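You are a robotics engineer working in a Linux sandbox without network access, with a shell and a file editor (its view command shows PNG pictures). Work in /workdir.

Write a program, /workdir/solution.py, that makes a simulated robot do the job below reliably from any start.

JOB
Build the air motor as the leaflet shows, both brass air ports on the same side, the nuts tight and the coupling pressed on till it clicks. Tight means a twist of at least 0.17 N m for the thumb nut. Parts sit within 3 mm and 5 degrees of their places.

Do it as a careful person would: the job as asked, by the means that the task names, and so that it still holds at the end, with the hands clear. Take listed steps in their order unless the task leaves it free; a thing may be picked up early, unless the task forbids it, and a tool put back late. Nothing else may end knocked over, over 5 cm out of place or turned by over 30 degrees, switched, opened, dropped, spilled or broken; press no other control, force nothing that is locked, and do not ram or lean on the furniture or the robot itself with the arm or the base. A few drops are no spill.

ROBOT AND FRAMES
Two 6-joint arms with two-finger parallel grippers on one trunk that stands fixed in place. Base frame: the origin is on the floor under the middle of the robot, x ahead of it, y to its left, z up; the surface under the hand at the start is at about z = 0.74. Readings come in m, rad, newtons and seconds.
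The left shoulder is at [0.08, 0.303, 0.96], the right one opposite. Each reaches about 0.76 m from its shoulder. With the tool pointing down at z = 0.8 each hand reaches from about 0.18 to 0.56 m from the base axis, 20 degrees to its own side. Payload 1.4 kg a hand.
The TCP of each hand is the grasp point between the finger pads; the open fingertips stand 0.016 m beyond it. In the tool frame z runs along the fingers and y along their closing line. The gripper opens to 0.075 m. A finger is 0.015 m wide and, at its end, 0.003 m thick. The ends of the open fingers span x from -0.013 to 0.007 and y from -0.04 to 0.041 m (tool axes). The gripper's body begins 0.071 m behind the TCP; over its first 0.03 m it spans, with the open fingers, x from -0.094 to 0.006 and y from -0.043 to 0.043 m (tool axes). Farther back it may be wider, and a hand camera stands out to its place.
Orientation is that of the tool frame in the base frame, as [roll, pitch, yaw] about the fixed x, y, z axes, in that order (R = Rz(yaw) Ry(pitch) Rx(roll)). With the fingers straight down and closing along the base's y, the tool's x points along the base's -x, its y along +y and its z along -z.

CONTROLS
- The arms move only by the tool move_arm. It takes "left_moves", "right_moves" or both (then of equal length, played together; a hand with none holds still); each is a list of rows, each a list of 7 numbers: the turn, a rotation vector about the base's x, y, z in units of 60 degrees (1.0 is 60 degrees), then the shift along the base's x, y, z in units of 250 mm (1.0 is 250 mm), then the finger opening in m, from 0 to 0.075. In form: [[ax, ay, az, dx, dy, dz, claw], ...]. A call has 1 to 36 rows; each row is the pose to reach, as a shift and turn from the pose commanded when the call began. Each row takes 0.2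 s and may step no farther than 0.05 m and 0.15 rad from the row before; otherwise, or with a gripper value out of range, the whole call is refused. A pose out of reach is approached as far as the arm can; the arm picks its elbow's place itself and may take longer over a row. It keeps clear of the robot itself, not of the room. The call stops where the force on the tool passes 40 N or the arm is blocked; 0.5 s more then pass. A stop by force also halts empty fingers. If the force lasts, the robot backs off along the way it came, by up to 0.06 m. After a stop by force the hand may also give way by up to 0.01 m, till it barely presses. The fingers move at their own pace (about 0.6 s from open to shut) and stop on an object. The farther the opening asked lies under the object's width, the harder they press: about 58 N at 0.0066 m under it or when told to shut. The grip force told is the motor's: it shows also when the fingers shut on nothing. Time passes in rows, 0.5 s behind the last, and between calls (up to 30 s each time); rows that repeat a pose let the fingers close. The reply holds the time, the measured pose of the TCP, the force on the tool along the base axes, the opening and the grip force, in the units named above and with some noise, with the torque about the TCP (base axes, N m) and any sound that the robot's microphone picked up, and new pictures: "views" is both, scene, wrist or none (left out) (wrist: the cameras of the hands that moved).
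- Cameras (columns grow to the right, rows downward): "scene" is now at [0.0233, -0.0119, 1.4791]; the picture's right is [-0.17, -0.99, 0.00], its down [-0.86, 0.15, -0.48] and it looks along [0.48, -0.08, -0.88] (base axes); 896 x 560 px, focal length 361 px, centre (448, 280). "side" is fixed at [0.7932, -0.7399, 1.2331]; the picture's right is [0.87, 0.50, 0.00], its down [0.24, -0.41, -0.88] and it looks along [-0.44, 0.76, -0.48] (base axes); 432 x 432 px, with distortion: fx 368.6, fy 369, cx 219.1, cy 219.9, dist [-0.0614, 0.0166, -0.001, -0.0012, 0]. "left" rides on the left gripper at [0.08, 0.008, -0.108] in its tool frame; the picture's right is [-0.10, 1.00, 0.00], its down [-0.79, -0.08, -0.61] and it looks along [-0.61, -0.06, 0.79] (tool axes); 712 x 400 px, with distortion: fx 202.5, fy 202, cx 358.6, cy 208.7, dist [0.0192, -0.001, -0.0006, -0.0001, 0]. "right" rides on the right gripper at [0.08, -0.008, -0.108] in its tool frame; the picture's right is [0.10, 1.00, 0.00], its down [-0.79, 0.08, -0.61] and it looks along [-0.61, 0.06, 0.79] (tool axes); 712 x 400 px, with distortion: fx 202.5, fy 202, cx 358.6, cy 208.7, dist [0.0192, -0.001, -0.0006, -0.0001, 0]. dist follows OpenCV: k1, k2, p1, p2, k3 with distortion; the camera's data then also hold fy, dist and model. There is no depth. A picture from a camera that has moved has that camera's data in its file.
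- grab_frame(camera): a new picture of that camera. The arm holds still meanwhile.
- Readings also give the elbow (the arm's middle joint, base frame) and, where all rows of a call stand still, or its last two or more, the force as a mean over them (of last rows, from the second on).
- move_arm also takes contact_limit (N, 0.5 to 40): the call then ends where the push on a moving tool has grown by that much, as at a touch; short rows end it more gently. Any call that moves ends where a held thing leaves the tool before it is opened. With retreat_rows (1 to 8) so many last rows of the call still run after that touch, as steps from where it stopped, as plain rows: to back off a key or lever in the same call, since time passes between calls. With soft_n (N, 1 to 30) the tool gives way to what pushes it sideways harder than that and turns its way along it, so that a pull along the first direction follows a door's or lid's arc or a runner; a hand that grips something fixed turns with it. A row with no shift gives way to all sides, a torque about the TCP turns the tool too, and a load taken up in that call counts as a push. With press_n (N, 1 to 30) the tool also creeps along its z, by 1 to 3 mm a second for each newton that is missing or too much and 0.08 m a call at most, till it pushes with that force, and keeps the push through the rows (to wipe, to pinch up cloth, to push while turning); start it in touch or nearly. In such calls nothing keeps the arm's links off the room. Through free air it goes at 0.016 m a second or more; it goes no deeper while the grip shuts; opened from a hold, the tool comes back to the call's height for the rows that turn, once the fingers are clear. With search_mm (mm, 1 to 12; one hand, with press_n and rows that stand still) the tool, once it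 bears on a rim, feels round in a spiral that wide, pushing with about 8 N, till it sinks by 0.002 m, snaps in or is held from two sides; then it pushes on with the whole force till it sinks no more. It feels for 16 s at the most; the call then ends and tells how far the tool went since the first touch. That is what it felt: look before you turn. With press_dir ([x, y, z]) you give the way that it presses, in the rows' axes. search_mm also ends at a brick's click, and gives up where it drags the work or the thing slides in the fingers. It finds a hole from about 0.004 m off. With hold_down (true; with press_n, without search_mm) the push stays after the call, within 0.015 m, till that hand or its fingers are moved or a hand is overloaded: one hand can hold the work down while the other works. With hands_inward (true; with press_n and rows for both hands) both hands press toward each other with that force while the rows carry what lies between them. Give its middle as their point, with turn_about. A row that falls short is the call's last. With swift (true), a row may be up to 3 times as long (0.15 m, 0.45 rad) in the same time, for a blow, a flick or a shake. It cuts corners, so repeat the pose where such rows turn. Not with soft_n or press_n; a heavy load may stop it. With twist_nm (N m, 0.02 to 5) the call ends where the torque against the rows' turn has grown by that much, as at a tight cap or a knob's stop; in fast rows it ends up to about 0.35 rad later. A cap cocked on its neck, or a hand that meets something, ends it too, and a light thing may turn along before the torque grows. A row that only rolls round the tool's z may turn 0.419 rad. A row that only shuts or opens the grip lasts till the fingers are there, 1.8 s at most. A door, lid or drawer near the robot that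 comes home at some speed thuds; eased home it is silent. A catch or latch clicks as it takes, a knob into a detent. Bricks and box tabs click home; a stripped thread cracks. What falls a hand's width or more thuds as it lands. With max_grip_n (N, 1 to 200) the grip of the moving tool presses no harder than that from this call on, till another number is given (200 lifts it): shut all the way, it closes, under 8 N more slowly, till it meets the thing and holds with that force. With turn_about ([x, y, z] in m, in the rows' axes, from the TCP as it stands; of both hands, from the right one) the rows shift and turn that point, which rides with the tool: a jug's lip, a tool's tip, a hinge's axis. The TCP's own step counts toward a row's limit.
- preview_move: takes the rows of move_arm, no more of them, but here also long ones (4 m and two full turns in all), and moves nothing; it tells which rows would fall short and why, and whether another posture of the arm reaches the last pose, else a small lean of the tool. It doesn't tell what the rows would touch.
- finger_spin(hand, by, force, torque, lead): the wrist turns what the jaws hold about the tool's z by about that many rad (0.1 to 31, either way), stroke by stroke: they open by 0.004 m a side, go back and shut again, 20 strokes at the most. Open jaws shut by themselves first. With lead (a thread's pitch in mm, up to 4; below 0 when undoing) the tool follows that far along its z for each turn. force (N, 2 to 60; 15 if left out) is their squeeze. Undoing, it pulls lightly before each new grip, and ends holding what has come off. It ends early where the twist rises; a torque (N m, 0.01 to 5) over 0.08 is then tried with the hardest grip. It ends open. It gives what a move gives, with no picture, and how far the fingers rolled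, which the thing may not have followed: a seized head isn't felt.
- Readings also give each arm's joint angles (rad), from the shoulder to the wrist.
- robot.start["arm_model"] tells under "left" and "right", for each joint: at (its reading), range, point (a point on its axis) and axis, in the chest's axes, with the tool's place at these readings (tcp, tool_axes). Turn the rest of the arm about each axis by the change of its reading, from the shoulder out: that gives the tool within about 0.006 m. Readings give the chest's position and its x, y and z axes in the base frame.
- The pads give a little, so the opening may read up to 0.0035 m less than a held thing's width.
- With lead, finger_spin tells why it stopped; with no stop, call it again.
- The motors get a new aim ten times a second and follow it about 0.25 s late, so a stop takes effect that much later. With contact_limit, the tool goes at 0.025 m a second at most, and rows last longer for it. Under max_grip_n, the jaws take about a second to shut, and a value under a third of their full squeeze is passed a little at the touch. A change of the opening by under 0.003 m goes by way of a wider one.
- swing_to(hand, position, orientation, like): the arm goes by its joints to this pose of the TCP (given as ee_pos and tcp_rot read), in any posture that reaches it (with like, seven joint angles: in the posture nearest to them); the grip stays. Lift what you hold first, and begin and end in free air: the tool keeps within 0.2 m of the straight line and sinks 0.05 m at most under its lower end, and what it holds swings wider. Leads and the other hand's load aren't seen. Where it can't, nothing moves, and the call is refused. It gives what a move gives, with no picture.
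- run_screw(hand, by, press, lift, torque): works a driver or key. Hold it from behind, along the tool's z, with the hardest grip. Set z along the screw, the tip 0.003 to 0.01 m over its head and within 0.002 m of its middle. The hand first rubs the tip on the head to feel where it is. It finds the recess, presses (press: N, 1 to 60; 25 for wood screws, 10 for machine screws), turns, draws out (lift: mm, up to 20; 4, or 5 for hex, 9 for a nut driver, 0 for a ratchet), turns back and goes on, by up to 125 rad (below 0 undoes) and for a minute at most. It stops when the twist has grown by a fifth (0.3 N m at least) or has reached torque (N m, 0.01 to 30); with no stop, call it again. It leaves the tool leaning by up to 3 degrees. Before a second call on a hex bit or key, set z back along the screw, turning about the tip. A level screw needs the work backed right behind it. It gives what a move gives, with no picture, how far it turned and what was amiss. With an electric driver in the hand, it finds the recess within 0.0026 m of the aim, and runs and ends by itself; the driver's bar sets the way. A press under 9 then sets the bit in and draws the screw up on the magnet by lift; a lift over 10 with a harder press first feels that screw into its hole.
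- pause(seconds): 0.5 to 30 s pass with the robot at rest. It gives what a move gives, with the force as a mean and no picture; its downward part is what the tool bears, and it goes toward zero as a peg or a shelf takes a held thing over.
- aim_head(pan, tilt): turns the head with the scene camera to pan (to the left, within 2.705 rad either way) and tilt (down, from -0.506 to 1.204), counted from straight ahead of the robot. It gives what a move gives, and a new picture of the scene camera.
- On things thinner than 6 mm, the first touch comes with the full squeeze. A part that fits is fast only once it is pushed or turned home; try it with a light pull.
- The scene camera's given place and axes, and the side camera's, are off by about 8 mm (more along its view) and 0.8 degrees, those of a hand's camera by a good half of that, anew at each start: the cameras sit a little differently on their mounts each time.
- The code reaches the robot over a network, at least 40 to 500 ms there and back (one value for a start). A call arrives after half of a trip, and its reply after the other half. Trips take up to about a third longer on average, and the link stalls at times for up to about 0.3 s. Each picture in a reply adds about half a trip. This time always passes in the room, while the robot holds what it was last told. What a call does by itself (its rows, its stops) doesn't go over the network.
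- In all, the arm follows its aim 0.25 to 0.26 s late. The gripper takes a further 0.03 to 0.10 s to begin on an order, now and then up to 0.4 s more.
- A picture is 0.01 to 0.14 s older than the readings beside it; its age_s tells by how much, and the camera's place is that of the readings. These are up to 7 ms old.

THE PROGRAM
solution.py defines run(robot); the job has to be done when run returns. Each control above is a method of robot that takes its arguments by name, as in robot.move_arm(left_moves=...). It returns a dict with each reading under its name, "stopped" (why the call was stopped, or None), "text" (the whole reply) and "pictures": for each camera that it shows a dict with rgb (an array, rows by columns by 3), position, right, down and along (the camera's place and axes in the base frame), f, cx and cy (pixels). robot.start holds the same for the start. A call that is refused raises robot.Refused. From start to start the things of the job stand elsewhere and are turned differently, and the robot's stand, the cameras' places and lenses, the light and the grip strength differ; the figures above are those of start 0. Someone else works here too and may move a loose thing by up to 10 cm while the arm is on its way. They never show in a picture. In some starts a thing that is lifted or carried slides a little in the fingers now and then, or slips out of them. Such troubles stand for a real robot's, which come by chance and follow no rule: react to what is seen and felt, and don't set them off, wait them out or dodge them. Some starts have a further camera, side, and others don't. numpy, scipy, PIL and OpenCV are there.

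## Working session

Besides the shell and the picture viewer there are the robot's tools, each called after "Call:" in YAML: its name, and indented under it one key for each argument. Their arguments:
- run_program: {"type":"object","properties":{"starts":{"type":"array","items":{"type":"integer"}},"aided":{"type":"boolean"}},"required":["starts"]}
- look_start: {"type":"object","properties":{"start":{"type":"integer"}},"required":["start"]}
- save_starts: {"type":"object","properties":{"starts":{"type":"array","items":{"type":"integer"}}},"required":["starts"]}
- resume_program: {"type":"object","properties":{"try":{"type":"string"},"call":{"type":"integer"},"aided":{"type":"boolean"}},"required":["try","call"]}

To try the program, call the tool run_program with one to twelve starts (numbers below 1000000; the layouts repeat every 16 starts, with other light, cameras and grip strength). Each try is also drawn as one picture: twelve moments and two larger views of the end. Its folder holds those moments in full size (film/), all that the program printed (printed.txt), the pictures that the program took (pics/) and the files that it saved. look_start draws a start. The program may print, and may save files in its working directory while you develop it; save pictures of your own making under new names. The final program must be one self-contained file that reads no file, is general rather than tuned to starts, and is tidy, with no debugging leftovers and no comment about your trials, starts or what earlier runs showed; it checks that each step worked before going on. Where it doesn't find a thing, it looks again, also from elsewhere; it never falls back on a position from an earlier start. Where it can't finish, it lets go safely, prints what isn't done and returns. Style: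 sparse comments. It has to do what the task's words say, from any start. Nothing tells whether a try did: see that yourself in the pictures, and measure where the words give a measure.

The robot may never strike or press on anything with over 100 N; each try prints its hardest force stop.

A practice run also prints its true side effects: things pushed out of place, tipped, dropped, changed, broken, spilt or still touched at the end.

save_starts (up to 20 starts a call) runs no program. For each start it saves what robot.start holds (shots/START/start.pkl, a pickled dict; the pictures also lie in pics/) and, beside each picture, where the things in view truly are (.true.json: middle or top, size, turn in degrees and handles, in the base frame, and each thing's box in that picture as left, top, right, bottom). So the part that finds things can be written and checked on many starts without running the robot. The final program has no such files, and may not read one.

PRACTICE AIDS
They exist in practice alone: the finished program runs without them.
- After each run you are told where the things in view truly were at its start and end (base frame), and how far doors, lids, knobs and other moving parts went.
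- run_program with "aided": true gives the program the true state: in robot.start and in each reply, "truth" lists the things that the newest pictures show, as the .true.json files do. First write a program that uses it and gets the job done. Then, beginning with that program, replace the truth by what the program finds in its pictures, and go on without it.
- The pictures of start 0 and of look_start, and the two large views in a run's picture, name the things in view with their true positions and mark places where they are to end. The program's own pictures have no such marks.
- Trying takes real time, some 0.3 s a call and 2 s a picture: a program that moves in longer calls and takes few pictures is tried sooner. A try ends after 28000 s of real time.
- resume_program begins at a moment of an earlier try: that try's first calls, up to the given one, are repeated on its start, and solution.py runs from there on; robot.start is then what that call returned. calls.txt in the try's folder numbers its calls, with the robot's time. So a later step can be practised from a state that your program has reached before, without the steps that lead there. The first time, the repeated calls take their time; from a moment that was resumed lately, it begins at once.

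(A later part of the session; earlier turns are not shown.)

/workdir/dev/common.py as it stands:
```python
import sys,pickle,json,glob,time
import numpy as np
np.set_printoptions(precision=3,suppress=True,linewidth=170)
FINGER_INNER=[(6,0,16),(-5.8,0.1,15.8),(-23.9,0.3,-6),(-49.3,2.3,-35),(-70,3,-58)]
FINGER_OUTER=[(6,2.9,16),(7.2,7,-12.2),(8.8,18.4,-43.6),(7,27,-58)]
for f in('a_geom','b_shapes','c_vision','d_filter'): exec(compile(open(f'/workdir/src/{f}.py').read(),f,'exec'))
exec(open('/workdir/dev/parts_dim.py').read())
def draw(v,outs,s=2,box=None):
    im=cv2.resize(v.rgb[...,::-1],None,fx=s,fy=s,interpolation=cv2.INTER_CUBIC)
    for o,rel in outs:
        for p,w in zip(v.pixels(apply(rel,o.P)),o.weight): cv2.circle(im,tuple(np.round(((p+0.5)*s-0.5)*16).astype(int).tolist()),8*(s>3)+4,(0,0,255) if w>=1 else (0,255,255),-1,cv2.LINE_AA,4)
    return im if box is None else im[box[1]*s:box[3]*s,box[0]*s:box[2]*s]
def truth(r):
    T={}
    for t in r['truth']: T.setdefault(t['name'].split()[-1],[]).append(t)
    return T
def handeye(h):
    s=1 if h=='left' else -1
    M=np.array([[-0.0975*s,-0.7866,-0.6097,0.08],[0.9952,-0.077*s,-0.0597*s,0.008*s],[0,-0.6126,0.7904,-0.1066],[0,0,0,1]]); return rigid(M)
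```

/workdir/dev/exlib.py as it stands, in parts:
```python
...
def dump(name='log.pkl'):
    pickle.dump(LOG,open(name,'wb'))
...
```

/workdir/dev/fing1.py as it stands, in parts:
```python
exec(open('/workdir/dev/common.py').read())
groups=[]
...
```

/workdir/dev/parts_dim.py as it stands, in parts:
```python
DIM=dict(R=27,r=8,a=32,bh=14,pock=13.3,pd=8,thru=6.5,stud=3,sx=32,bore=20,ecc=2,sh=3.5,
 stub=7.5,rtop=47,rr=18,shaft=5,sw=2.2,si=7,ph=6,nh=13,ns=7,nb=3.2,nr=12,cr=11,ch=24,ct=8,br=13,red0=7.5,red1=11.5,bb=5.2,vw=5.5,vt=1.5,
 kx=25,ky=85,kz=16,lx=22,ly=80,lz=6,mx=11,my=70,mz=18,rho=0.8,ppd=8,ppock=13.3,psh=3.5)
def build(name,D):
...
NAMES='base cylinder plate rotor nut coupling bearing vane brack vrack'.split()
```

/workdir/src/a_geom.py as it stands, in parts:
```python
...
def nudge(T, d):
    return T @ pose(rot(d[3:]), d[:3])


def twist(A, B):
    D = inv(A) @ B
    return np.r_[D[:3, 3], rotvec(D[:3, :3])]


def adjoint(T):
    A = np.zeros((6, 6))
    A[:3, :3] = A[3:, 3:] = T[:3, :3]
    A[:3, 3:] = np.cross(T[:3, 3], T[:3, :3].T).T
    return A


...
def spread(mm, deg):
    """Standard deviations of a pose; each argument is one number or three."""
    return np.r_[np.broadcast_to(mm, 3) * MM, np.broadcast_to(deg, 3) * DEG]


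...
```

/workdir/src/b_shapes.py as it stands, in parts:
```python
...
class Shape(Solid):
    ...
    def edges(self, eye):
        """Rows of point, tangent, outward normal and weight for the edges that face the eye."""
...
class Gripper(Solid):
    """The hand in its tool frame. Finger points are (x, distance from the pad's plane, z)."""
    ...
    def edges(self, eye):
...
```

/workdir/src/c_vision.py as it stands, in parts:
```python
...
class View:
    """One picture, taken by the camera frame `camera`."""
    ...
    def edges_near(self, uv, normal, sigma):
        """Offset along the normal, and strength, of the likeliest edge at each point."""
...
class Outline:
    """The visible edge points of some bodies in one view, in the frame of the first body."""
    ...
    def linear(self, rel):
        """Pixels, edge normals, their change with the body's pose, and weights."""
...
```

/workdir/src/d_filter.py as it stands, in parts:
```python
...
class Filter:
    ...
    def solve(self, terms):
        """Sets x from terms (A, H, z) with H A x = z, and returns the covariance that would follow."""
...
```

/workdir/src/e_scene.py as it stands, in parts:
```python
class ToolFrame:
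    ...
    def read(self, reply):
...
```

View /workdir/start0/pics/000_scene.png

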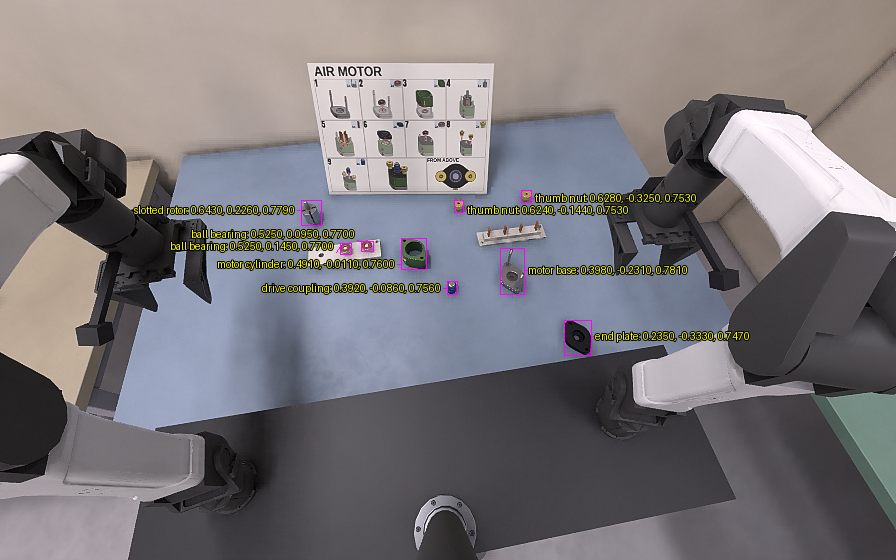

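View /workdir/w/leaf.png

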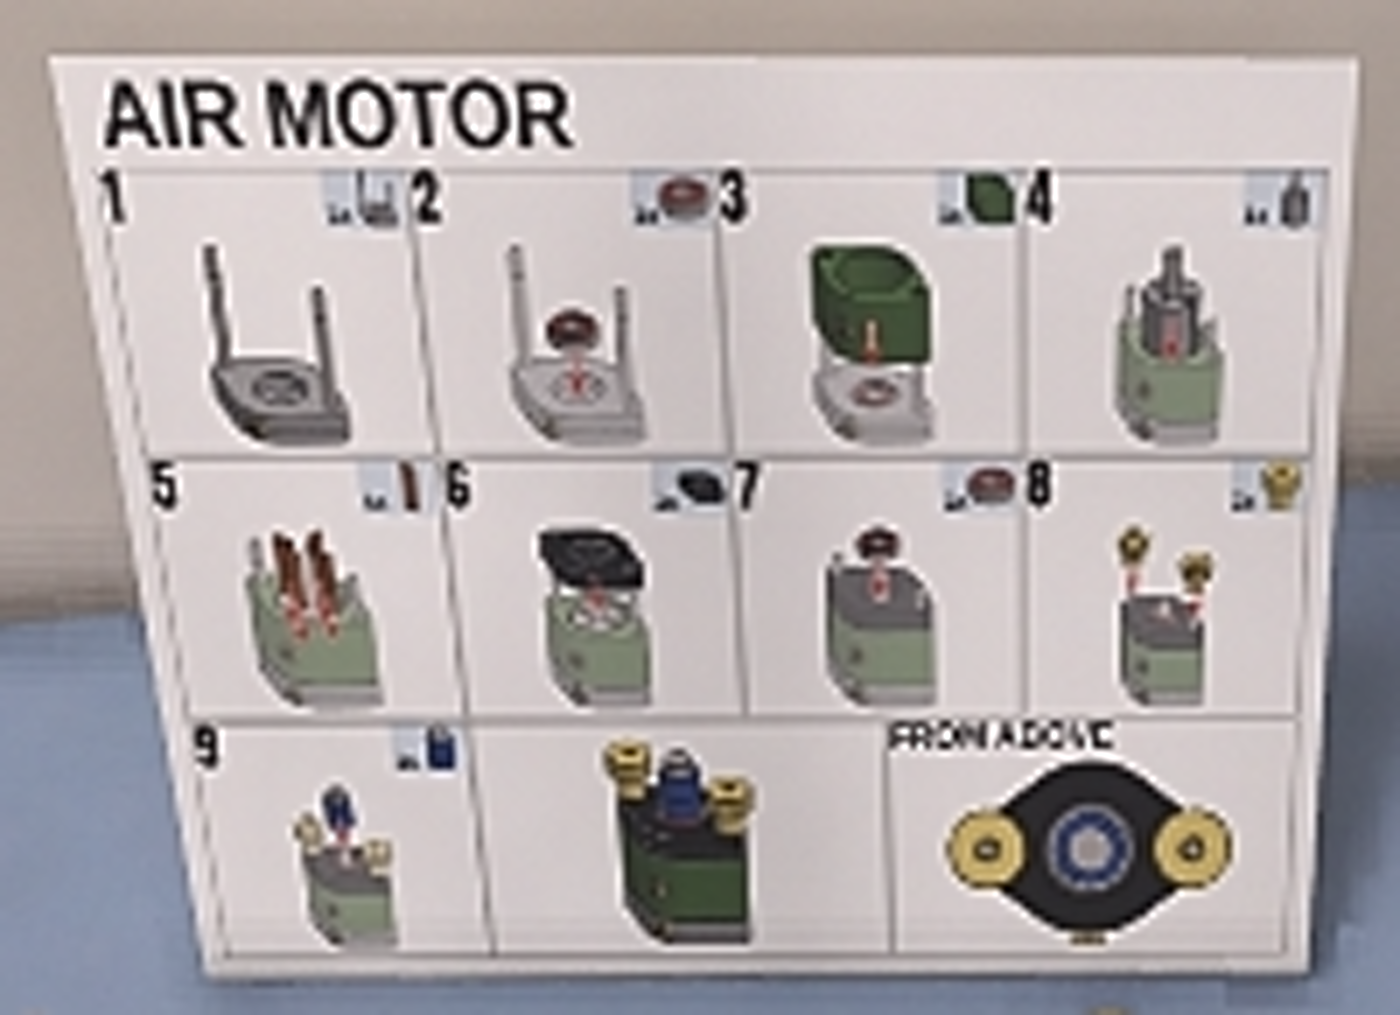

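```bash
cd /workdir; cat dev/ex2.py dev/ex3.py; python3 - <<'E'
import json
t=json.load(open('shots/12/pics/000_scene.true.json')) if __import__('os').path.exists('shots/12/pics/000_scene.true.json') else None
import glob; print(glob.glob('shots/12/*'),glob.glob('shots/12/pics/*'))
print(t)
E
```

```text
def run(robot):
    keep('start',robot.start)
    A={h:Arm(robot,h) for h in SH}
    T=truth(robot.start)
    obs=[(t['centre'][0],t['centre'][1],max(t['size'][:2])/2,t['foot_top_z'][1]) for t in robot.start['truth']]
    obs+=[(0.78,y,0.08,1.0) for y in np.arange(-0.1,0.35,0.03)]
    for h in A: A[h].quiet=True; A[h].travel([0.25,0.45*np.sign(SH[h][1]),0.95],tool(0))
    for h,names in (('left',['cylinder','rotor','coupling','bearing','base']),('right',['plate','nut','vane'])):
        a=A[h]
        for n in names:
            t=min(T[n],key=lambda t:np.linalg.norm(t['centre']-SH[h])); c=np.array(t['centre']); c[2]=t['foot_top_z'][1]-t['size'][2]/3
            az=np.degrees(np.arctan2(*(c-SH[h])[1::-1]))
            for tilt,off,dy in ((0,28,-70),(0,28,20),(20,25,-30),(20,25,50),(40,20,0),(40,20,-60)):
                R=tool(az+dy,tilt); o=np.radians(37.7-off); d=R@[-np.sin(o),0,np.cos(o)]
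                for dist in np.arange(0.05,0.2,0.005):
                    p=c-d*dist-R@[0.08,0,-0.108]
                    if margin(ik(h,p,R))>0.04 and clear(p,R,0.075,obs)>0.017:
                        a.travel(p,R,z=0.84); a.pic(n); print(len(LOG)-1,n,tilt,dy,round(dist,3)); break
        a.travel([0.25,0.45*np.sign(SH[h][1]),0.95],tool(0))
    dump()
def run(robot):
    keep('start',robot.start)
    L=Arm(robot,'left'); R=Arm(robot,'right'); L.quiet=R.quiet=True
    L.travel([0.25,0.45,0.95],tool(0))
    R.travel([0.33,-0.08,0.86],tool(20),z=0.83)
    L.travel([0.30,0.2,0.88],tool(0),z=0.83)
    for yaw in (0,45,100,140,-45,-70):
        R.travel([0.33,-0.03,0.84],tool(yaw),z=0.82,g=0.04)
        L.travel([0.37,0.14,0.83],tool(-10,15),z=0.81,g=0.0); L.pic('other'); R.pic('other'); print(len(LOG)-2,'other',yaw)
    R.travel([0.25,-0.45,0.95],tool(0),g=0.075)
    L.travel([0.34,0.14,0.86],tool(-30),g=0.075,z=0.83)
    for g in (0.075,0.05,0.025,0.0):
        L.line(g=g,hold=3); L.pic('finger')
    L.line(g=0.075,hold=3)
    L.quiet=False
    q0=ik('left',L.p,L.R); print(q0)
    for j in range(6):
        for sg in (1,-1):
            d=np.zeros(6); d[j]=0.06*sg
            L.play([fk('left',q0+d)]*2+[fk('left',q0+d/2),fk('left',q0),fk('left',q0)]); print('   joint',j,sg,np.degrees(ik('left',np.array(L.last['left_ee_pos']),rpy(L.last['left_tcp_rot']))-q0)); L.pic('lash')
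    p=L.p.copy()
    for ax in range(3):
        for d in (0.5,1,1.5,2,1.5,1,0.5,0,-1,-2,0):
            L.line(p+np.eye(3)[ax]*d/1000)
    for k in range(3): L.line(p,hold=4)
    dump()
['shots/12/start.pkl', 'shots/12/pics'] ['shots/12/pics/000_scene.png', 'shots/12/pics/000_left.json', 'shots/12/pics/000_left.png', 'shots/12/pics/000_side.true.json', 'shots/12/pics/000_scene.json', 'shots/12/pics/000_scene.true.json', 'shots/12/pics/000_right.true.json', 'shots/12/pics/000_right.png', 'shots/12/pics/000_left.true.json', 'shots/12/pics/000_side.json', 'shots/12/pics/000_right.json', 'shots/12/pics/000_side.png']
{'time_s': 0.0, 'things': [{'name': 'motor base', 'centre': [0.499, 0.009, 0.781], 'size': [0.08, 0.057, 0.082], 'yaw': -44.0, 'tilt': 0, 'foot_top_z': [0.74, 0.822], 'box': [456, 217, 486, 257]}, {'name': 'motor cylinder', 'centre': [0.289, 0.104, 0.76], 'size': [0.08, 0.057, 0.04], 'yaw': 127.0, 'tilt': 0, 'foot_top_z': [0.74, 0.78], 'box': [395, 311, 433, 344]}, {'name': 'slotted rotor', 'centre': [0.39, 0.257, 0.779], 'size': [0.036, 0.036, 0.077], 'yaw': -169.0, 'tilt': 0, 'foot_top_z': [0.74, 0.817], 'box': [338, 259, 359, 284]}, {'name': 'end plate', 'centre': [0.421, -0.207, 0.747], 'size': [0.08, 0.054, 0.014], 'yaw': -56.0, 'tilt': 0, 'foot_top_z': [0.74, 0.754], 'box': [553, 274, 587, 300]}, {'name': 'ball bearing', 'centre': [0.525, 0.195, 0.77], 'size': [0.026, 0.026, 0.008], 'yaw': -90.0, 'tilt': 0, 'foot_top_z': [0.766, 0.774]}, {'name': 'ball bearing', 'centre': [0.525, 0.146, 0.77], 'size': [0.026, 0.026, 0.008], 'yaw': -91.0, 'tilt': 0, 'foot_top_z': [0.766, 0.774]}, {'name': 'fibre vane', 'centre': [0.52, -0.15, 0.765], 'size': [0.011, 0.003, 0.039], 'yaw': 0.0, 'tilt': 0, 'foot_top_z': [0.746, 0.785]}, {'name': 'fibre vane', 'centre': [0.52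, -0.19, 0.765], 'size': [0.011, 0.003, 0.039], 'yaw': 0.0, 'tilt': 0, 'foot_top_z': [0.746, 0.785], 'box': [561, 235, 566, 246]}, {'name': 'fibre vane', 'centre': [0.52, -0.23, 0.765], 'size': [0.011, 0.003, 0.039], 'yaw': 0.0, 'tilt': 0, 'foot_top_z': [0.746, 0.785], 'box': [579, 237, 585, 248]}, {'name': 'fibre vane', 'centre': [0.52, -0.27, 0.765], 'size': [0.011, 0.003, 0.039], 'yaw': 0.0, 'tilt': 0, 'foot_top_z': [0.746, 0.785]}, {'name': 'thumb nut', 'centre': [0.587, -0.023, 0.753], 'size': [0.024, 0.024, 0.026], 'yaw': 18.0, 'tilt': 0, 'foot_top_z': [0.74, 0.766], 'box': [483, 206, 494, 219]}, {'name': 'thumb nut', 'centre': [0.584, -0.184, 0.753], 'size': [0.024, 0.024, 0.026], 'yaw': -39.0, 'tilt': 0, 'foot_top_z': [0.74, 0.766], 'box': [553, 214, 565, 227]}, {'name': 'drive coupling', 'centre': [0.397, 0.091, 0.756], 'size': [0.022, 0.022, 0.032], 'yaw': 20.0, 'tilt': 0, 'foot_top_z': [0.74, 0.772], 'box': [423, 274, 434, 288]}]}
```

View /workdir/w/f52.png

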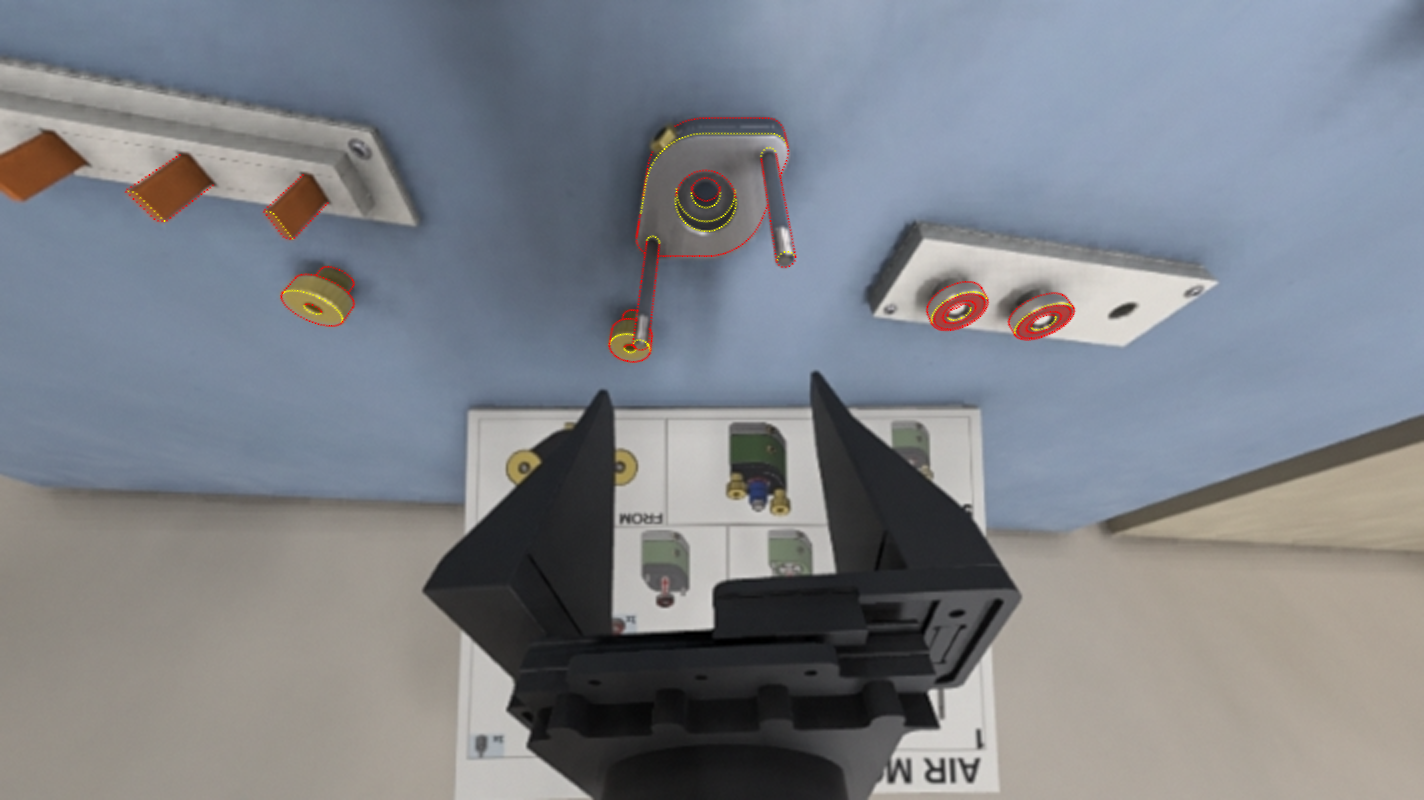

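```bash
cd /workdir; time python3 dev/slam0.py 003_start12 004_start12 2>&1 | cut -c1-200
```

```text
4 l 0.6s [ 0.8 -2.8  4.8 -2.2 -0.5  1. ]  cyl 0.71/0.63/1 pla 0.86/0.90/1 cou 0.53/0.67/10 van 0.94/0.64/0 van 0.95/0.63/0 van 0.97/0.66/0 bas 0.67/-0.03/17!
6 l 0.6s [ 4.3 -0.1 -0.5 -0.2 -0.7 -0.7]  cyl 0.64/0.61/1 cou 0.74/0.58/0 bea 0.76/0.38/4 rot 0.71/0.26/24 pla 0.94/0.68/1
8 l 0.7s [ 0.4  1.2 -0.9  0.3 -0.   0.1]  cyl 0.64/0.84/1 cou 0.71/0.66/5 bas 0.73/0.35/18 nut 0.82/0.71/1 pla 0.88/0.74/1
10 l 0.6s [ 0.2  1.2 -0.3  0.3 -0.2 -0. ]  cyl 0.62/0.78/2 pla 0.93/0.91/1 rot 0.78/0.24/5 cou 0.78/0.60/0 nut 0.75/0.64/0 van 0.95/0.58/1 van 0.95/0.61/0
12 l 0.8s [ 0.8  1.7 -0.2 -0.5  0.1  0.1]  cyl 0.86/0.87/2 bea 0.79/0.25/0 bea 0.82/0.22/0 cou 0.80/0.66/0 nut 0.78/0.42/0 rot 0.68/0.07/18 bas 0.77/0.20/2
14 l 0.5s [-0.1 -0.5  0.1  0.1  0.   0.1]  cyl 0.72/0.92/1 pla 0.89/0.60/0 nut 0.78/0.74/2 cou 0.61/0.69/2 van 0.97/0.64/0 van 0.97/0.60/0 van 0.98/0.60/0
16 l 0.5s [ 0.2 -1.2 -1.3 -0.1 -0.3 -0.3]  bea 0.71/0.43/1 rot 0.66/0.70/4 cyl 0.93/0.65/6 bea 0.79/0.25/0 cou 0.91/0.59/0
18 l 0.5s [ 2.9 -0.5  1.2 -0.2 -0.4 -0. ]  bea 0.73/0.39/0 nut 0.74/0.77/1 rot 0.56/0.63/1 bas 0.51/0.40/6 cou 0.75/0.68/2
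20 l 0.7s [ 1.6 -0.1 -2.1  0.   0.2 -0. ]  bea 0.76/0.27/0 rot 0.56/0.44/2 bea 0.77/0.28/1 pla 0.89/0.71/6 cou 0.77/0.66/3 cyl 0.85/0.77/12 nut 0.90/0.55/0
22 l 0.4s [ 1.   0.2  0.5  0.1 -0.4  0. ]  bea 0.70/0.35/1 bea 0.64/0.31/1 rot 0.58/0.29/2
24 l 0.7s [ 0.7  0.8 -0.3 -0.   0.   0.1]  cou 0.80/0.72/3 bea 0.77/0.21/1 bas 0.71/0.26/3 rot 0.47/0.05/10! nut 0.84/0.66/4 nut 0.83/0.64/0 bea 0.76/0.00/0
26 l 0.6s [ 0.8 -1.8 -1.6 -0.6 -0.  -0.2]  cyl 0.91/0.86/4 bea 0.80/0.26/2 bea 0.79/0.20/0 rot 0.60/0.27/7 bas 0.77/0.33/2 cou 0.81/0.60/0 nut 0.64/0.40/0
28 l 0.6s [-2.  -0.2  2.  -0.   0.  -0.2]  cyl 0.81/0.87/4 bas 0.64/0.57/4 nut 0.72/0.85/5 cou 0.76/0.45/2 nut 0.77/0.76/1
30 l 0.6s [ 0.8 -1.6 -1.  -0.   0.2  0.1]  pla 0.85/0.92/1 bea 0.67/0.48/0 cou 0.75/0.46/2 bea 0.67/0.46/0 bas 0.61/0.54/1 nut 0.83/0.69/1 rot 0.74/0.39/4
32 l 0.5s [ 0.2 -0.2  0.6 -0.   0.2  0.1]  bea 0.68/0.40/0 cou 0.75/0.62/2 cyl 0.71/0.94/1 nut 0.80/0.59/0 bas 0.67/0.31/3 bea 0.66/0.35/3 pla 0.89/0.55/0
34 l 0.5s [-0.1 -0.5 -0.3  0.   0.1  0.3]  rot 0.75/0.27/1 cou 0.69/0.61/4 bas 0.69/0.39/9 bea 0.72/0.36/4 nut 0.76/0.79/4 nut 0.73/0.71/0 van 0.81/0.68/1
36 l 0.5s [1.2 0.4 0.2 0.  0.1 0.1]  bea 0.78/0.27/1 bea 0.72/0.27/0 cou 0.70/0.68/2 pla 0.92/0.71/1 bas 0.66/0.32/1 nut 0.80/0.62/0 cyl 0.69/0.82/0
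38 l 0.5s [-0.3  0.7  0.5 -0.1 -0.1  0.2]  cyl 0.84/0.92/1 bas 0.65/0.30/5 cou 0.68/0.67/1 nut 0.74/0.77/0 pla 0.90/0.58/1 nut 0.82/0.56/0 van 0.83/0.41/0
40 l 0.4s [-2.6 -1.7  1.8  0.2 -0.4 -0.3]  bea 0.64/0.49/1 bea 0.62/0.48/1 cyl 0.88/0.90/11 cou 0.77/0.62/3 bas 0.53/0.30/0
42 l 0.5s [ 1.3 -0.2 -0.8 -0.3  0.2  0. ]  bea 0.71/0.52/1 bea 0.67/0.46/1 pla 0.90/0.79/1 cou 0.68/0.65/8 bas 0.73/0.42/2 van 0.81/0.50/0 van 0.71/0.69/0
44 l 0.2s [ 1.6  0.8 -1.2 -0.   0.5  0.2]  bea 0.54/0.49/3 bea 0.50/0.40/11
46 l 0.4s [ 2.5 -0.8 -0.5 -0.1 -0.1 -0.1]  bea 0.69/0.34/3 bea 0.69/0.26/6 nut 0.75/0.77/11 nut 0.78/0.76/0 bas 0.62/0.28/4
48 l 0.5s [ 1.   0.2  0.2 -0.4 -0.   0.2]  bea 0.67/0.40/0 bea 0.79/0.31/1 cyl 0.87/0.87/2 cou 0.83/0.68/0 bas 0.75/0.33/1 nut 0.85/0.58/0 nut 0.79/0.45/0
50 l 0.7s [-2.3 -0.4  0.4  0.4 -0.2 -0. ]  bas 0.69/0.74/3 pla 0.87/0.86/9 nut 0.87/0.80/4 nut 0.72/0.64/1 van 0.87/0.53/0 van 0.83/0.48/0 van 0.78/0.55/0
52 l 0.5s [ 2.3 -0.   0.1  0.7  0.1 -0. ]  bea 0.78/0.45/1 bea 0.81/0.44/1 bas 0.74/0.66/2 nut 0.83/0.81/14 nut 0.82/0.58/0 van 0.92/0.73/1 van 0.93/0.73/1
54 l 0.5s [ 0.5  1.2  0.9 -0.3  0.2  0.4]  bea 0.66/0.45/1 pla 0.88/0.88/3 bas 0.59/0.50/2 nut 0.85/0.72/0 nut 0.83/0.65/0 van 0.96/0.59/0 van 0.96/0.54/0
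56 l 0.5s [-1.  -0.9  0.2 -0.3  0.1 -0.1]  bas 0.65/0.50/1 nut 0.75/0.82/9 pla 0.85/0.73/10 cou 0.39/0.46/11! nut 0.79/0.63/1 cyl 0.89/0.92/28 van 0.81/0.46/0
59 r 0.4s [12.8  6.4  3.8  1.4 -5.6  2.1]  pla 0.81/0.94/7 nut 0.80/0.88/6 van 0.94/0.76/4 van 0.87/0.75/0 van 0.89/0.71/0
61 r 0.5s [-6.8  2.9 -0.8  1.5  1.1  1.3]  pla 0.86/0.82/2 cou 0.90/0.64/2 rot 0.87/0.23/11 van 0.93/0.72/2 nut 0.79/0.47/2 van 0.88/0.70/0 van 0.92/0.64/0
63 r 0.5s [-1.6 -2.4 -1.2  0.6  0.4 -0.1]  pla 0.81/0.95/1 nut 0.79/0.80/6 van 0.96/0.53/1 van 0.88/0.60/0 van 0.84/0.59/1 bas 0.51/0.24/0
65 r 0.5s [ 0.  -3.4 -3.1 -0.2  0.   0.3]  pla 0.80/0.79/1 cyl 0.93/0.83/2 nut 0.78/0.83/3 bas 0.69/0.35/0 van 0.92/0.73/1 van 0.95/0.69/0 van 0.97/0.52/0
67 r 0.5s [ 0.1 -3.  -1.4  0.4  0.5 -0.1]  pla 0.86/0.95/1 bas 0.75/0.30/2 bea 0.53/0.03/4! bea 0.67/0.01/11 nut 0.83/0.53/0 nut 0.71/0.30/0 van 0.96/0.29/0
69 r 0.4s [-1.9 -0.4  2.5 -0.3  0.1 -0. ]  pla 0.84/0.96/3 nut 0.75/0.77/1 van 0.94/0.55/0 van 0.94/0.59/0 van 0.90/0.57/0
71 r 0.2s [0. 0. 0. 0. 0. 0.]  nut 0.30/0.00/2! nut 0.03/0.00/0! van 0.03/0.00/0! van 0.03/0.00/0!
73 r 0.5s [ 8.3 -9.7 -0.2  2.3  1.   2.2]  cyl 0.96/0.89/7 nut 0.73/0.83/6 cou 0.53/0.62/2 bas 0.83/0.24/9 rot 0.71/0.29/3 nut 0.65/0.69/2 van 0.92/0.72/5
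75 r 0.3s [ 0.3  4.3  2.  -0.6  0.5  0.3]  nut 0.73/0.91/1 nut 0.72/0.85/0 van 0.62/0.93/6 van 0.94/0.94/3
77 r 0.4s [ 3.5  3.6  0.6 -0.9  0.2  0.5]  nut 0.71/0.94/3 van 0.63/0.81/7 van 0.78/0.55/2 van 0.92/0.64/2
79 r 0.2s [ 3.7 -1.5 -3.7 -0.2  0.9  0.2]  van 0.92/0.92/3
81 r 0.4s [ 1.1  1.9  0.4 -0.3 -0.5  0.2]  nut 0.71/0.91/1 van 0.89/0.85/5 van 0.92/0.82/2
83 r 0.6s [-3.2  0.2  1.6 -0.4 -0.3  0.6]  pla 0.88/0.68/3 cyl 0.95/0.86/3 nut 0.85/0.79/7 cou 0.92/0.63/0 rot 0.82/0.28/0 bas 0.74/0.29/0 van 0.93/0.77/5
85 r 0.4s [ 2.   3.6 -1.8 -0.3  0.2 -0. ]  nut 0.74/0.45/3 van 0.91/0.69/5 van 0.86/0.74/4 van 0.86/0.74/0 nut 0.82/0.87/5
87 r 0.3s [-0.8  1.   0.3  0.3  0.1  0.1]  van 0.96/0.75/1 van 0.93/0.96/2
left [ 0.43 -1.47  0.5  -1.75 -1.82 -1.09  0.24  1.33  0.48  0.01 -0.03  0.07 -0.16 -0.05  0.03] [ 1.432  0.133  1.02   0.237 -0.032  0.247] [ 2.243 -2.862 -6.489  0.052  0.155  0.197]
right [-0.63  1.01 -2.51  4.84 -0.96 -3.89  1.43 -1.74  0.2   0.   -0.03 -0.04  0.01  0.06  0.  ] [ 0.655  3.106 -0.335 -0.413  0.461  0.374] [ 1.331  0.966  4.712 -0.332 -0.131  0.097]
6 l 0.9s [ 3.8 -2.2 -0.3 -1.1 -2.  -0.7]  cyl 0.69/0.73/0 rot 0.78/0.33/13 bea 0.77/0.37/6 cou 0.73/0.61/3 bas 0.76/0.43/23 nut 0.80/0.61/1 bea 0.72/0.39/0
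7 r 0.4s [ 2.9 -5.9 11.1 -1.3 -3.9  1.2]  cyl 0.29/0.76/3 pla 0.25/0.56/9! rot 0.30/0.06/0! cou 0.22/0.30/1! bea 0.41/-0.10/3! bas 0.34/0.07/2! van 0.34/-0.17/10!
10 l 0.7s [-0.   0.1 -0.1  0.  -0.  -0. ]  cyl 0.64/0.73/2 rot 0.77/0.33/1 bea 0.78/0.37/0 cou 0.73/0.60/0 bea 0.73/0.40/0 bas 0.75/0.43/4 nut 0.83/0.61/0
11 r 0.5s [-4.2  4.9 -7.2  2.4 -0.2  2.1]  pla 0.40/0.81/7 cyl 0.81/0.91/30 nut 0.43/0.76/26 van 0.63/0.66/13 van 0.72/0.66/8 van 0.82/0.61/6 bas 0.41/0.07/0!
14 l 0.6s [ 0.4  0.1 -0.1  0.  -0.1 -0. ]  cyl 0.63/0.73/1 rot 0.78/0.33/0 bea 0.81/0.38/0 cou 0.75/0.59/0 bea 0.76/0.39/0 pla 0.87/0.80/7 bas 0.76/0.42/2
15 r 0.5s [ 3.5 -3.8  1.8 -0.8 -0.9  0.3]  bas 0.76/0.56/1 nut 0.70/0.84/24 bea 0.74/0.42/29 cyl 0.79/0.69/14 bea 0.85/0.41/0
18 l 0.7s [-0.   0.  -0.1  0.   0.  -0. ]  cyl 0.62/0.73/2 rot 0.78/0.32/1 bea 0.81/0.37/0 cou 0.76/0.59/0 bea 0.77/0.38/0 bas 0.77/0.42/1 pla 0.92/0.79/0
19 r 0.5s [ 1.9 -0.8 -1.2 -0.7 -0.4  0.6]  cou 0.83/0.60/0 bas 0.69/0.56/9 rot 0.88/0.13/5 bea 0.38/0.00/1!
22 l 0.6s [-0.  0. -0. -0. -0.  0.]  cyl 0.65/0.73/2 rot 0.78/0.33/0 bea 0.80/0.38/0 pla 0.83/0.84/1 cou 0.78/0.59/0 bea 0.75/0.39/0 bas 0.79/0.43/1
23 r 0.5s [ 2.8  4.  -2.   2.2 -1.4 -0.8]  bas 0.73/0.55/4 cou 0.53/0.58/17 bea 0.81/0.31/6 nut 0.87/0.38/0 pla 0.66/0.64/13
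26 l 0.6s [-0. -0. -0.  0. -0.  0.]  cyl 0.63/0.74/2 rot 0.78/0.33/0 bea 0.81/0.38/0 pla 0.83/0.85/0 cou 0.77/0.59/0 bea 0.76/0.39/0 bas 0.77/0.43/1
27 r 0.5s [-0.8  0.4  1.6 -0.  -0.  -0.2]  bas 0.74/0.57/4 nut 0.74/0.48/9 pla 0.86/0.63/4 nut 0.90/0.73/1
31 l 0.7s [-1.1 -0.8  1.6 -0.3  0.2  0.3]  cyl 0.77/0.72/1 rot 0.70/0.44/1 cou 0.80/0.56/0 bea 0.76/0.49/0 bas 0.77/0.50/0
33 l 0.9s [ 0.4 -0.2 -0.1 -0.1 -0.1 -0.1]  cyl 0.79/0.71/1 bea 0.77/0.46/0 rot 0.70/0.44/1 cou 0.80/0.56/0 bas 0.79/0.48/0 pla 0.78/0.67/2
35 l 1.0s [ 0.2 -0.1 -0.1 -0.  -0.1 -0. ]  cyl 0.78/0.72/0 bea 0.78/0.47/0 bea 0.79/0.44/0 rot 0.70/0.44/0 cou 0.82/0.55/0 pla 0.81/0.86/2 bas 0.75/0.46/0
37 l 0.6s [ 0.  -0.1 -0.   0.   0.  -0. ]  cyl 0.78/0.73/1 bea 0.77/0.46/0 bea 0.80/0.44/0 rot 0.71/0.44/0 pla 0.82/0.87/1 cou 0.96/0.20/0
40 l 0.8s [-0.1  0.1  0.1 -0.   0.   0. ]  cyl 0.78/0.71/1 rot 0.71/0.44/0 bea 0.77/0.49/0 cou 0.79/0.56/0 bas 0.77/0.52/0
42 l 0.7s [-0.8  0.   0.1  0.  -0.1  0.1]  cyl 0.77/0.70/6 rot 0.72/0.44/1 bea 0.75/0.47/0 cou 0.83/0.55/0 bas 0.78/0.51/0
44 l 0.8s [ 0.   0.2  0.1 -0.   0.   0. ]  cyl 0.78/0.70/1 rot 0.72/0.44/0 bea 0.77/0.48/0 cou 0.79/0.55/0 bas 0.77/0.52/0
46 l 0.7s [ 0.1 -0.1 -0.2  0.1  0.1 -0.1]  cyl 0.76/0.71/1 bea 0.76/0.46/1 rot 0.72/0.44/1 cou 0.81/0.55/0 bas 0.76/0.51/0
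48 l 0.8s [-0.2  0.2  0.2 -0.1 -0.1  0.1]  cyl 0.78/0.71/2 rot 0.70/0.45/1 bea 0.76/0.49/0 cou 0.80/0.56/0 bas 0.78/0.50/0
50 l 0.8s [-0.5  0.1  0.1 -0.  -0.  -0. ]  cyl 0.79/0.71/3 rot 0.71/0.44/0 bea 0.76/0.49/0 cou 0.81/0.55/0 bas 0.80/0.51/0
52 l 0.6s [ 0.2 -0.2 -0.2  0.1  0.1  0. ]  cyl 0.77/0.71/2 rot 0.70/0.44/1 bea 0.77/0.49/0 cou 0.79/0.56/0 bas 0.78/0.51/0
54 l 0.5s [ 0.1  0.   0.2 -0.   0.  -0. ]  cyl 0.78/0.71/1 rot 0.70/0.44/0 bea 0.76/0.49/0 cou 0.81/0.55/0 bas 0.78/0.51/0
56 l 0.6s [-0.1  0.1 -0.1  0.   0.   0. ]  cyl 0.77/0.71/0 rot 0.72/0.44/1 bea 0.77/0.49/0 cou 0.78/0.57/0 bas 0.78/0.52/0
58 l 0.4s [-0.  -0.2  0.2  0.   0.  -0.1]  cyl 0.76/0.71/0 rot 0.69/0.44/1 bea 0.75/0.49/0 cou 0.80/0.56/0 bas 0.77/0.52/0
60 l 0.5s [-0.1  0.1  0.2 -0.1 -0.   0. ]  cyl 0.79/0.70/1 rot 0.72/0.44/0 bea 0.78/0.48/0 cou 0.80/0.56/0 bas 0.80/0.51/0
62 l 0.5s [ 0.1 -0.1 -0.   0.   0.   0. ]  cyl 0.78/0.71/0 rot 0.72/0.44/0 bea 0.76/0.49/0 cou 0.80/0.56/0 bas 0.78/0.51/0
left [ 0.32 -0.65  0.76 -1.46 -1.61 -0.89 -0.23  0.42  0.16 -0.13  0.01  0.08 -0.18 -0.01  0.09] [ 0.234  0.096  0.432  0.249 -0.205  0.202] [ 2.231 -2.883 -6.499  0.037  0.16   0.195]
right [-1.13  1.73 -1.63  3.22 -1.62 -3.27  0.66 -0.59 -0.02 -0.02  0.03 -0.03  0.14  0.33  0.  ] [ 0.037  1.82  -0.682 -0.713 -0.627  0.466] [ 1.297  0.846  4.719 -0.39  -0.12   0.095]
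real	0m48.317s
user	1m15.785s
sys	0m0.603s
```

```bash
cd /workdir; cat > dev/ba1.py <<'E'
exec(open('/workdir/dev/common.py').read())
from scipy.spatial import cKDTree
cv2.setNumThreads(1)
D=dict(DIM)
A=pickle.load(open('w/slam_003_start12.pkl','rb')); B4=pickle.load(open('w/slam_004_start12.pkl','rb'))
views=[v for v in A['views'] if len(v['got'])>=2]+[v for v in B4['views'] if v['i'] in(6,15,27,31,60)]
class Fx:
    def __init__(s,T,shape=None,name=''): s.T=T; s.shape=shape; s.name=name
    def pose(s): return s.T
S={n:build(n,D) for n in NAMES}
bodies=[Fx(T,S[n],n) for n,T in A['bodies']]
T0=[b.T.copy() for b in bodies]
for v in views: v['F']=Fx(v['cam']); v['V']=View(v['pic'],v['F'])
free=dict(base='R r a bh pock pd thru stud sx rho'.split(),cylinder='R r a bore ecc sh rho'.split(),plate='R r a ppock ppd ph psh rho'.split(),rotor='shaft stub rtop rr sw si'.split(),
 nut='ns nh nr nb rho'.split(),coupling='cr ch ct rho'.split(),bearing='br bb red0 red1'.split(),vane=['vw','vt'])
keys=sorted({k for l in free.values() for k in l})
nb=len(bodies); nv=len(views); extra=['cxL','cyL','cxR','cyR']+['fat_'+n for n in free]
N=6*nv+6*nb+len(keys)+len(extra); ex=np.zeros(len(extra)); c0=[v['V'].c.copy() for v in views]
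for it in range(7):
    S={n:build(n,D) for n in NAMES}
    Sp={(n,k):build(n,{**D,k:D[k]+0.01}) for n in free for k in free[n]}
    for b in bodies: b.shape=S[b.name]
    H=np.zeros((N,N)); g=np.zeros(N); res={}
    for iv,v in enumerate(views):
        gr=Gripper(); gr.gap=v['gap']; G=Fx(v['F'].T@inv(A['he'][v['h']]),gr); e0=0 if v['h']=='left' else 2
        v['V'].c=c0[iv]+ex[e0:e0+2]
        for ib in v['got']:
            b=bodies[ib]; o=Outline(v['V'],[b],bodies[:-1]+[G])
            if len(o.P)<5: continue
            uv,n,J,w=o.linear(o.rel); off,st=v['V'].edges_near(uv,n,1.3 if it<3 else 1)
            fat=(o.weight>=1)*1.0; fi=extra.index('fat_'+b.name); off=off-fat*ex[fi]
            w=np.minimum(1,w/o.weight)*np.where(o.weight>=1,1,0.5)*st**2/(st**2+20)/(1+(off/0.6)**2)**1.5/0.8**2
            eye=inv(o.rel)[:3,3]; cols=[]
            for k in free[b.name]:
                Q=Sp[b.name,k].edges(eye)[:,:3]; d,j=cKDTree(Q).query(o.P); dd=(Q[j]-o.P)*(d<0.04*MM)[:,None]
                cols.append((J[:,:3]*dd).sum(1)/0.01)
            JJ=np.c_[-J@adjoint(inv(o.rel)),J,np.array(cols).T,n,fat]
            idx=np.r_[6*iv+np.arange(6),6*nv+6*ib+np.arange(6),[6*nv+6*nb+keys.index(k) for k in free[b.name]],N-len(extra)+e0,N-len(extra)+e0+1,N-len(extra)+fi]
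            H[np.ix_(idx,idx)]+=JJ.T@(JJ*w[:,None]); g[idx]+=JJ.T@(w*off)
            res.setdefault(b.name,[]).append((w.sum(),(w*off**2).sum()))
    pr=np.r_[np.tile(spread(20,5),nv),np.concatenate([spread([.3,.3,.03 if b.name not in('vane','bearing') else .3],[.03,.03,1] if b.name not in('vane',) else 1) for b in bodies]),[0.02 if k in('R',) else 1.0 for k in keys],[0.5]*4,[0.15]*len(free)]
    cur=np.r_[np.zeros(6*nv),np.concatenate([twist(T,b.T) for T,b in zip(T0,bodies)]),[D[k]-DIM[k] for k in keys],ex]
    H+=np.diag(1/pr**2); g-=cur/pr**2; x=np.linalg.solve(H,g)*(1.3 if it<5 else 1)
    for iv,v in enumerate(views): v['F'].T=nudge(v['F'].T,x[6*iv:6*iv+6])
    for ib,b in enumerate(bodies): b.T=nudge(b.T,x[6*nv+6*ib:6*nv+6*ib+6])
    for i,k in enumerate(keys): D[k]+=x[6*nv+6*nb+i]
    ex+=x[-len(extra):]
    print(it,{n:round(float(np.sqrt(np.sum(r,0)[1]/np.sum(r,0)[0])),2) for n,r in res.items()})
sd=np.sqrt(np.diag(np.linalg.inv(H)))
print(' '.join('%s=%.2f(%.2f,was %.1f)'%(k,D[k],sd[6*nv+6*nb+i],DIM[k]) for i,k in enumerate(keys))); print(dict(zip(extra,np.round(ex,2).tolist())))
for T,b in zip(T0,bodies): print(b.name,b.T[:3,3]*1000,np.round(twist(T,b.T)*[1e3,1e3,1e3,57.3,57.3,57.3],2))
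C=np.linalg.inv(H)
pickle.dump(dict(D=D,views=[dict(h=v['h'],q=v['q'],cam=v['F'].T,told=v['told'],i=v['i'],cov=C[6*i:6*i+6,6*i:6*i+6],pic=v['pic'],gap=v['gap']) for i,v in enumerate(views)],bodies=[(b.name,b.T) for b in bodies],he=A['he']),open('w/ba1.pkl','wb'))
E
time python3 dev/ba1.py
```

```text
0 {'cylinder': 0.34, 'plate': 0.27, 'coupling': 0.43, 'vane': 0.31, 'bearing': 0.43, 'rotor': 0.42, 'base': 0.38, 'nut': 0.38}
1 {'cylinder': 0.29, 'plate': 0.23, 'coupling': 0.32, 'vane': 0.2, 'bearing': 0.38, 'rotor': 0.36, 'base': 0.29, 'nut': 0.28}
2 {'cylinder': 0.27, 'plate': 0.22, 'coupling': 0.29, 'vane': 0.19, 'bearing': 0.36, 'rotor': 0.34, 'base': 0.24, 'nut': 0.25}
3 {'cylinder': 0.26, 'plate': 0.22, 'coupling': 0.28, 'vane': 0.18, 'bearing': 0.36, 'rotor': 0.33, 'base': 0.21, 'nut': 0.23}
4 {'cylinder': 0.26, 'plate': 0.22, 'coupling': 0.27, 'vane': 0.18, 'bearing': 0.35, 'rotor': 0.32, 'base': 0.21, 'nut': 0.23}
5 {'cylinder': 0.24, 'plate': 0.21, 'coupling': 0.26, 'vane': 0.18, 'bearing': 0.35, 'rotor': 0.31, 'base': 0.21, 'nut': 0.23}
6 {'cylinder': 0.25, 'plate': 0.22, 'coupling': 0.26, 'vane': 0.18, 'bearing': 0.34, 'rotor': 0.31, 'base': 0.21, 'nut': 0.23}
R=27.02(0.01,was 27.0) a=31.80(0.07,was 32.0) bb=5.50(0.04,was 5.2) bh=16.02(0.05,was 14.0) bore=20.60(0.03,was 20.0) br=12.72(0.03,was 13.0) ch=24.47(0.05,was 24.0) cr=10.94(0.03,was 11.0) ct=7.53(0.03,was 8.0) ecc=1.93(0.03,was 2.0) nb=3.15(0.06,was 3.2) nh=14.39(0.06,was 13.0) nr=12.18(0.03,was 12.0) ns=6.88(0.04,was 7.0) pd=8.04(0.10,was 8.0) ph=5.70(0.05,was 6.0) pock=13.16(0.05,was 13.3) ppd=7.97(0.11,was 8.0) ppock=12.97(0.04,was 13.3) psh=3.72(0.05,was 3.5) r=8.14(0.06,was 8.0) red0=7.07(0.03,was 7.5) red1=11.94(0.04,was 11.5) rho=0.58(0.04,was 0.8) rr=18.05(0.03,was 18.0) rtop=48.18(0.06,was 47.0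) sh=3.41(0.04,was 3.5) shaft=4.89(0.03,was 5.0) si=7.22(0.07,was 7.0) stub=8.96(0.09,was 7.5) stud=2.88(0.02,was 3.0) sw=1.80(0.02,was 2.2) sx=31.99(0.03,was 32.0) thru=5.93(0.07,was 6.5) vt=1.50(0.02,was 1.5) vw=5.38(0.02,was 5.5)
{'cxL': 0.13, 'cyL': 0.05, 'cxR': 0.18, 'cyR': 0.16, 'fat_base': 0.01, 'fat_cylinder': -0.07, 'fat_plate': -0.13, 'fat_rotor': -0.08, 'fat_nut': -0.14, 'fat_coupling': -0.31, 'fat_bearing': -0.06, 'fat_vane': -0.12}
base [500.581   9.879 739.979] [ 0.06  0.11 -0.02  0.03 -0.02 -0.01]
cylinder [287.627 103.354 739.957] [ 0.13  0.2  -0.01 -0.01  0.03 -0.02]
plate [ 420.638 -207.315  740.067] [ 0.1  -0.06  0.02  0.01  0.01  0.11]
rotor [390.039 257.189 740.112] [ 0.24 -0.24 -0.01  0.01  0.02 -0.58]
nut [587.564 -23.044 739.982] [ 0.19 -0.15 -0.01 -0.01 -0.01 -0.  ]
nut [ 583.657 -184.08   739.986] [-0.02 -0.11 -0.02  0.01 -0.01 -0.  ]
coupling [396.786  91.334 739.947] [-0.    0.06  0.03  0.   -0.   -0.  ]
bearing [525.499 195.207 765.856] [-0.15  0.1   0.5  -0.02 -0.    0.  ]
bearing [525.717 145.875 765.956] [-0.17  0.2   0.43 -0.01  0.01  0.  ]
vane [ 520.019 -150.139  746.023] [ 0.08 -0.14  0.18 -0.05 -0.29 -0.02]
vane [ 519.973 -190.075  746.105] [-0.08 -0.14  0.23 -0.04 -0.07  0.07]
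vane [ 519.933 -230.181  746.04 ] [ 0.01 -0.05  0.08  0.05 -0.23 -0.12]
vane [ 519.933 -270.163  745.879] [-0.04  0.01 -0.04  0.03 -0.1   0.31]
vrack [ 520. -210.  740.] [0. 0. 0. 0. 0. 0.]
brack [525. 155. 740.] [0. 0. 0. 0. 0. 0.]
real	0m41.433s
user	0m41.208s
sys	0m0.552s
```

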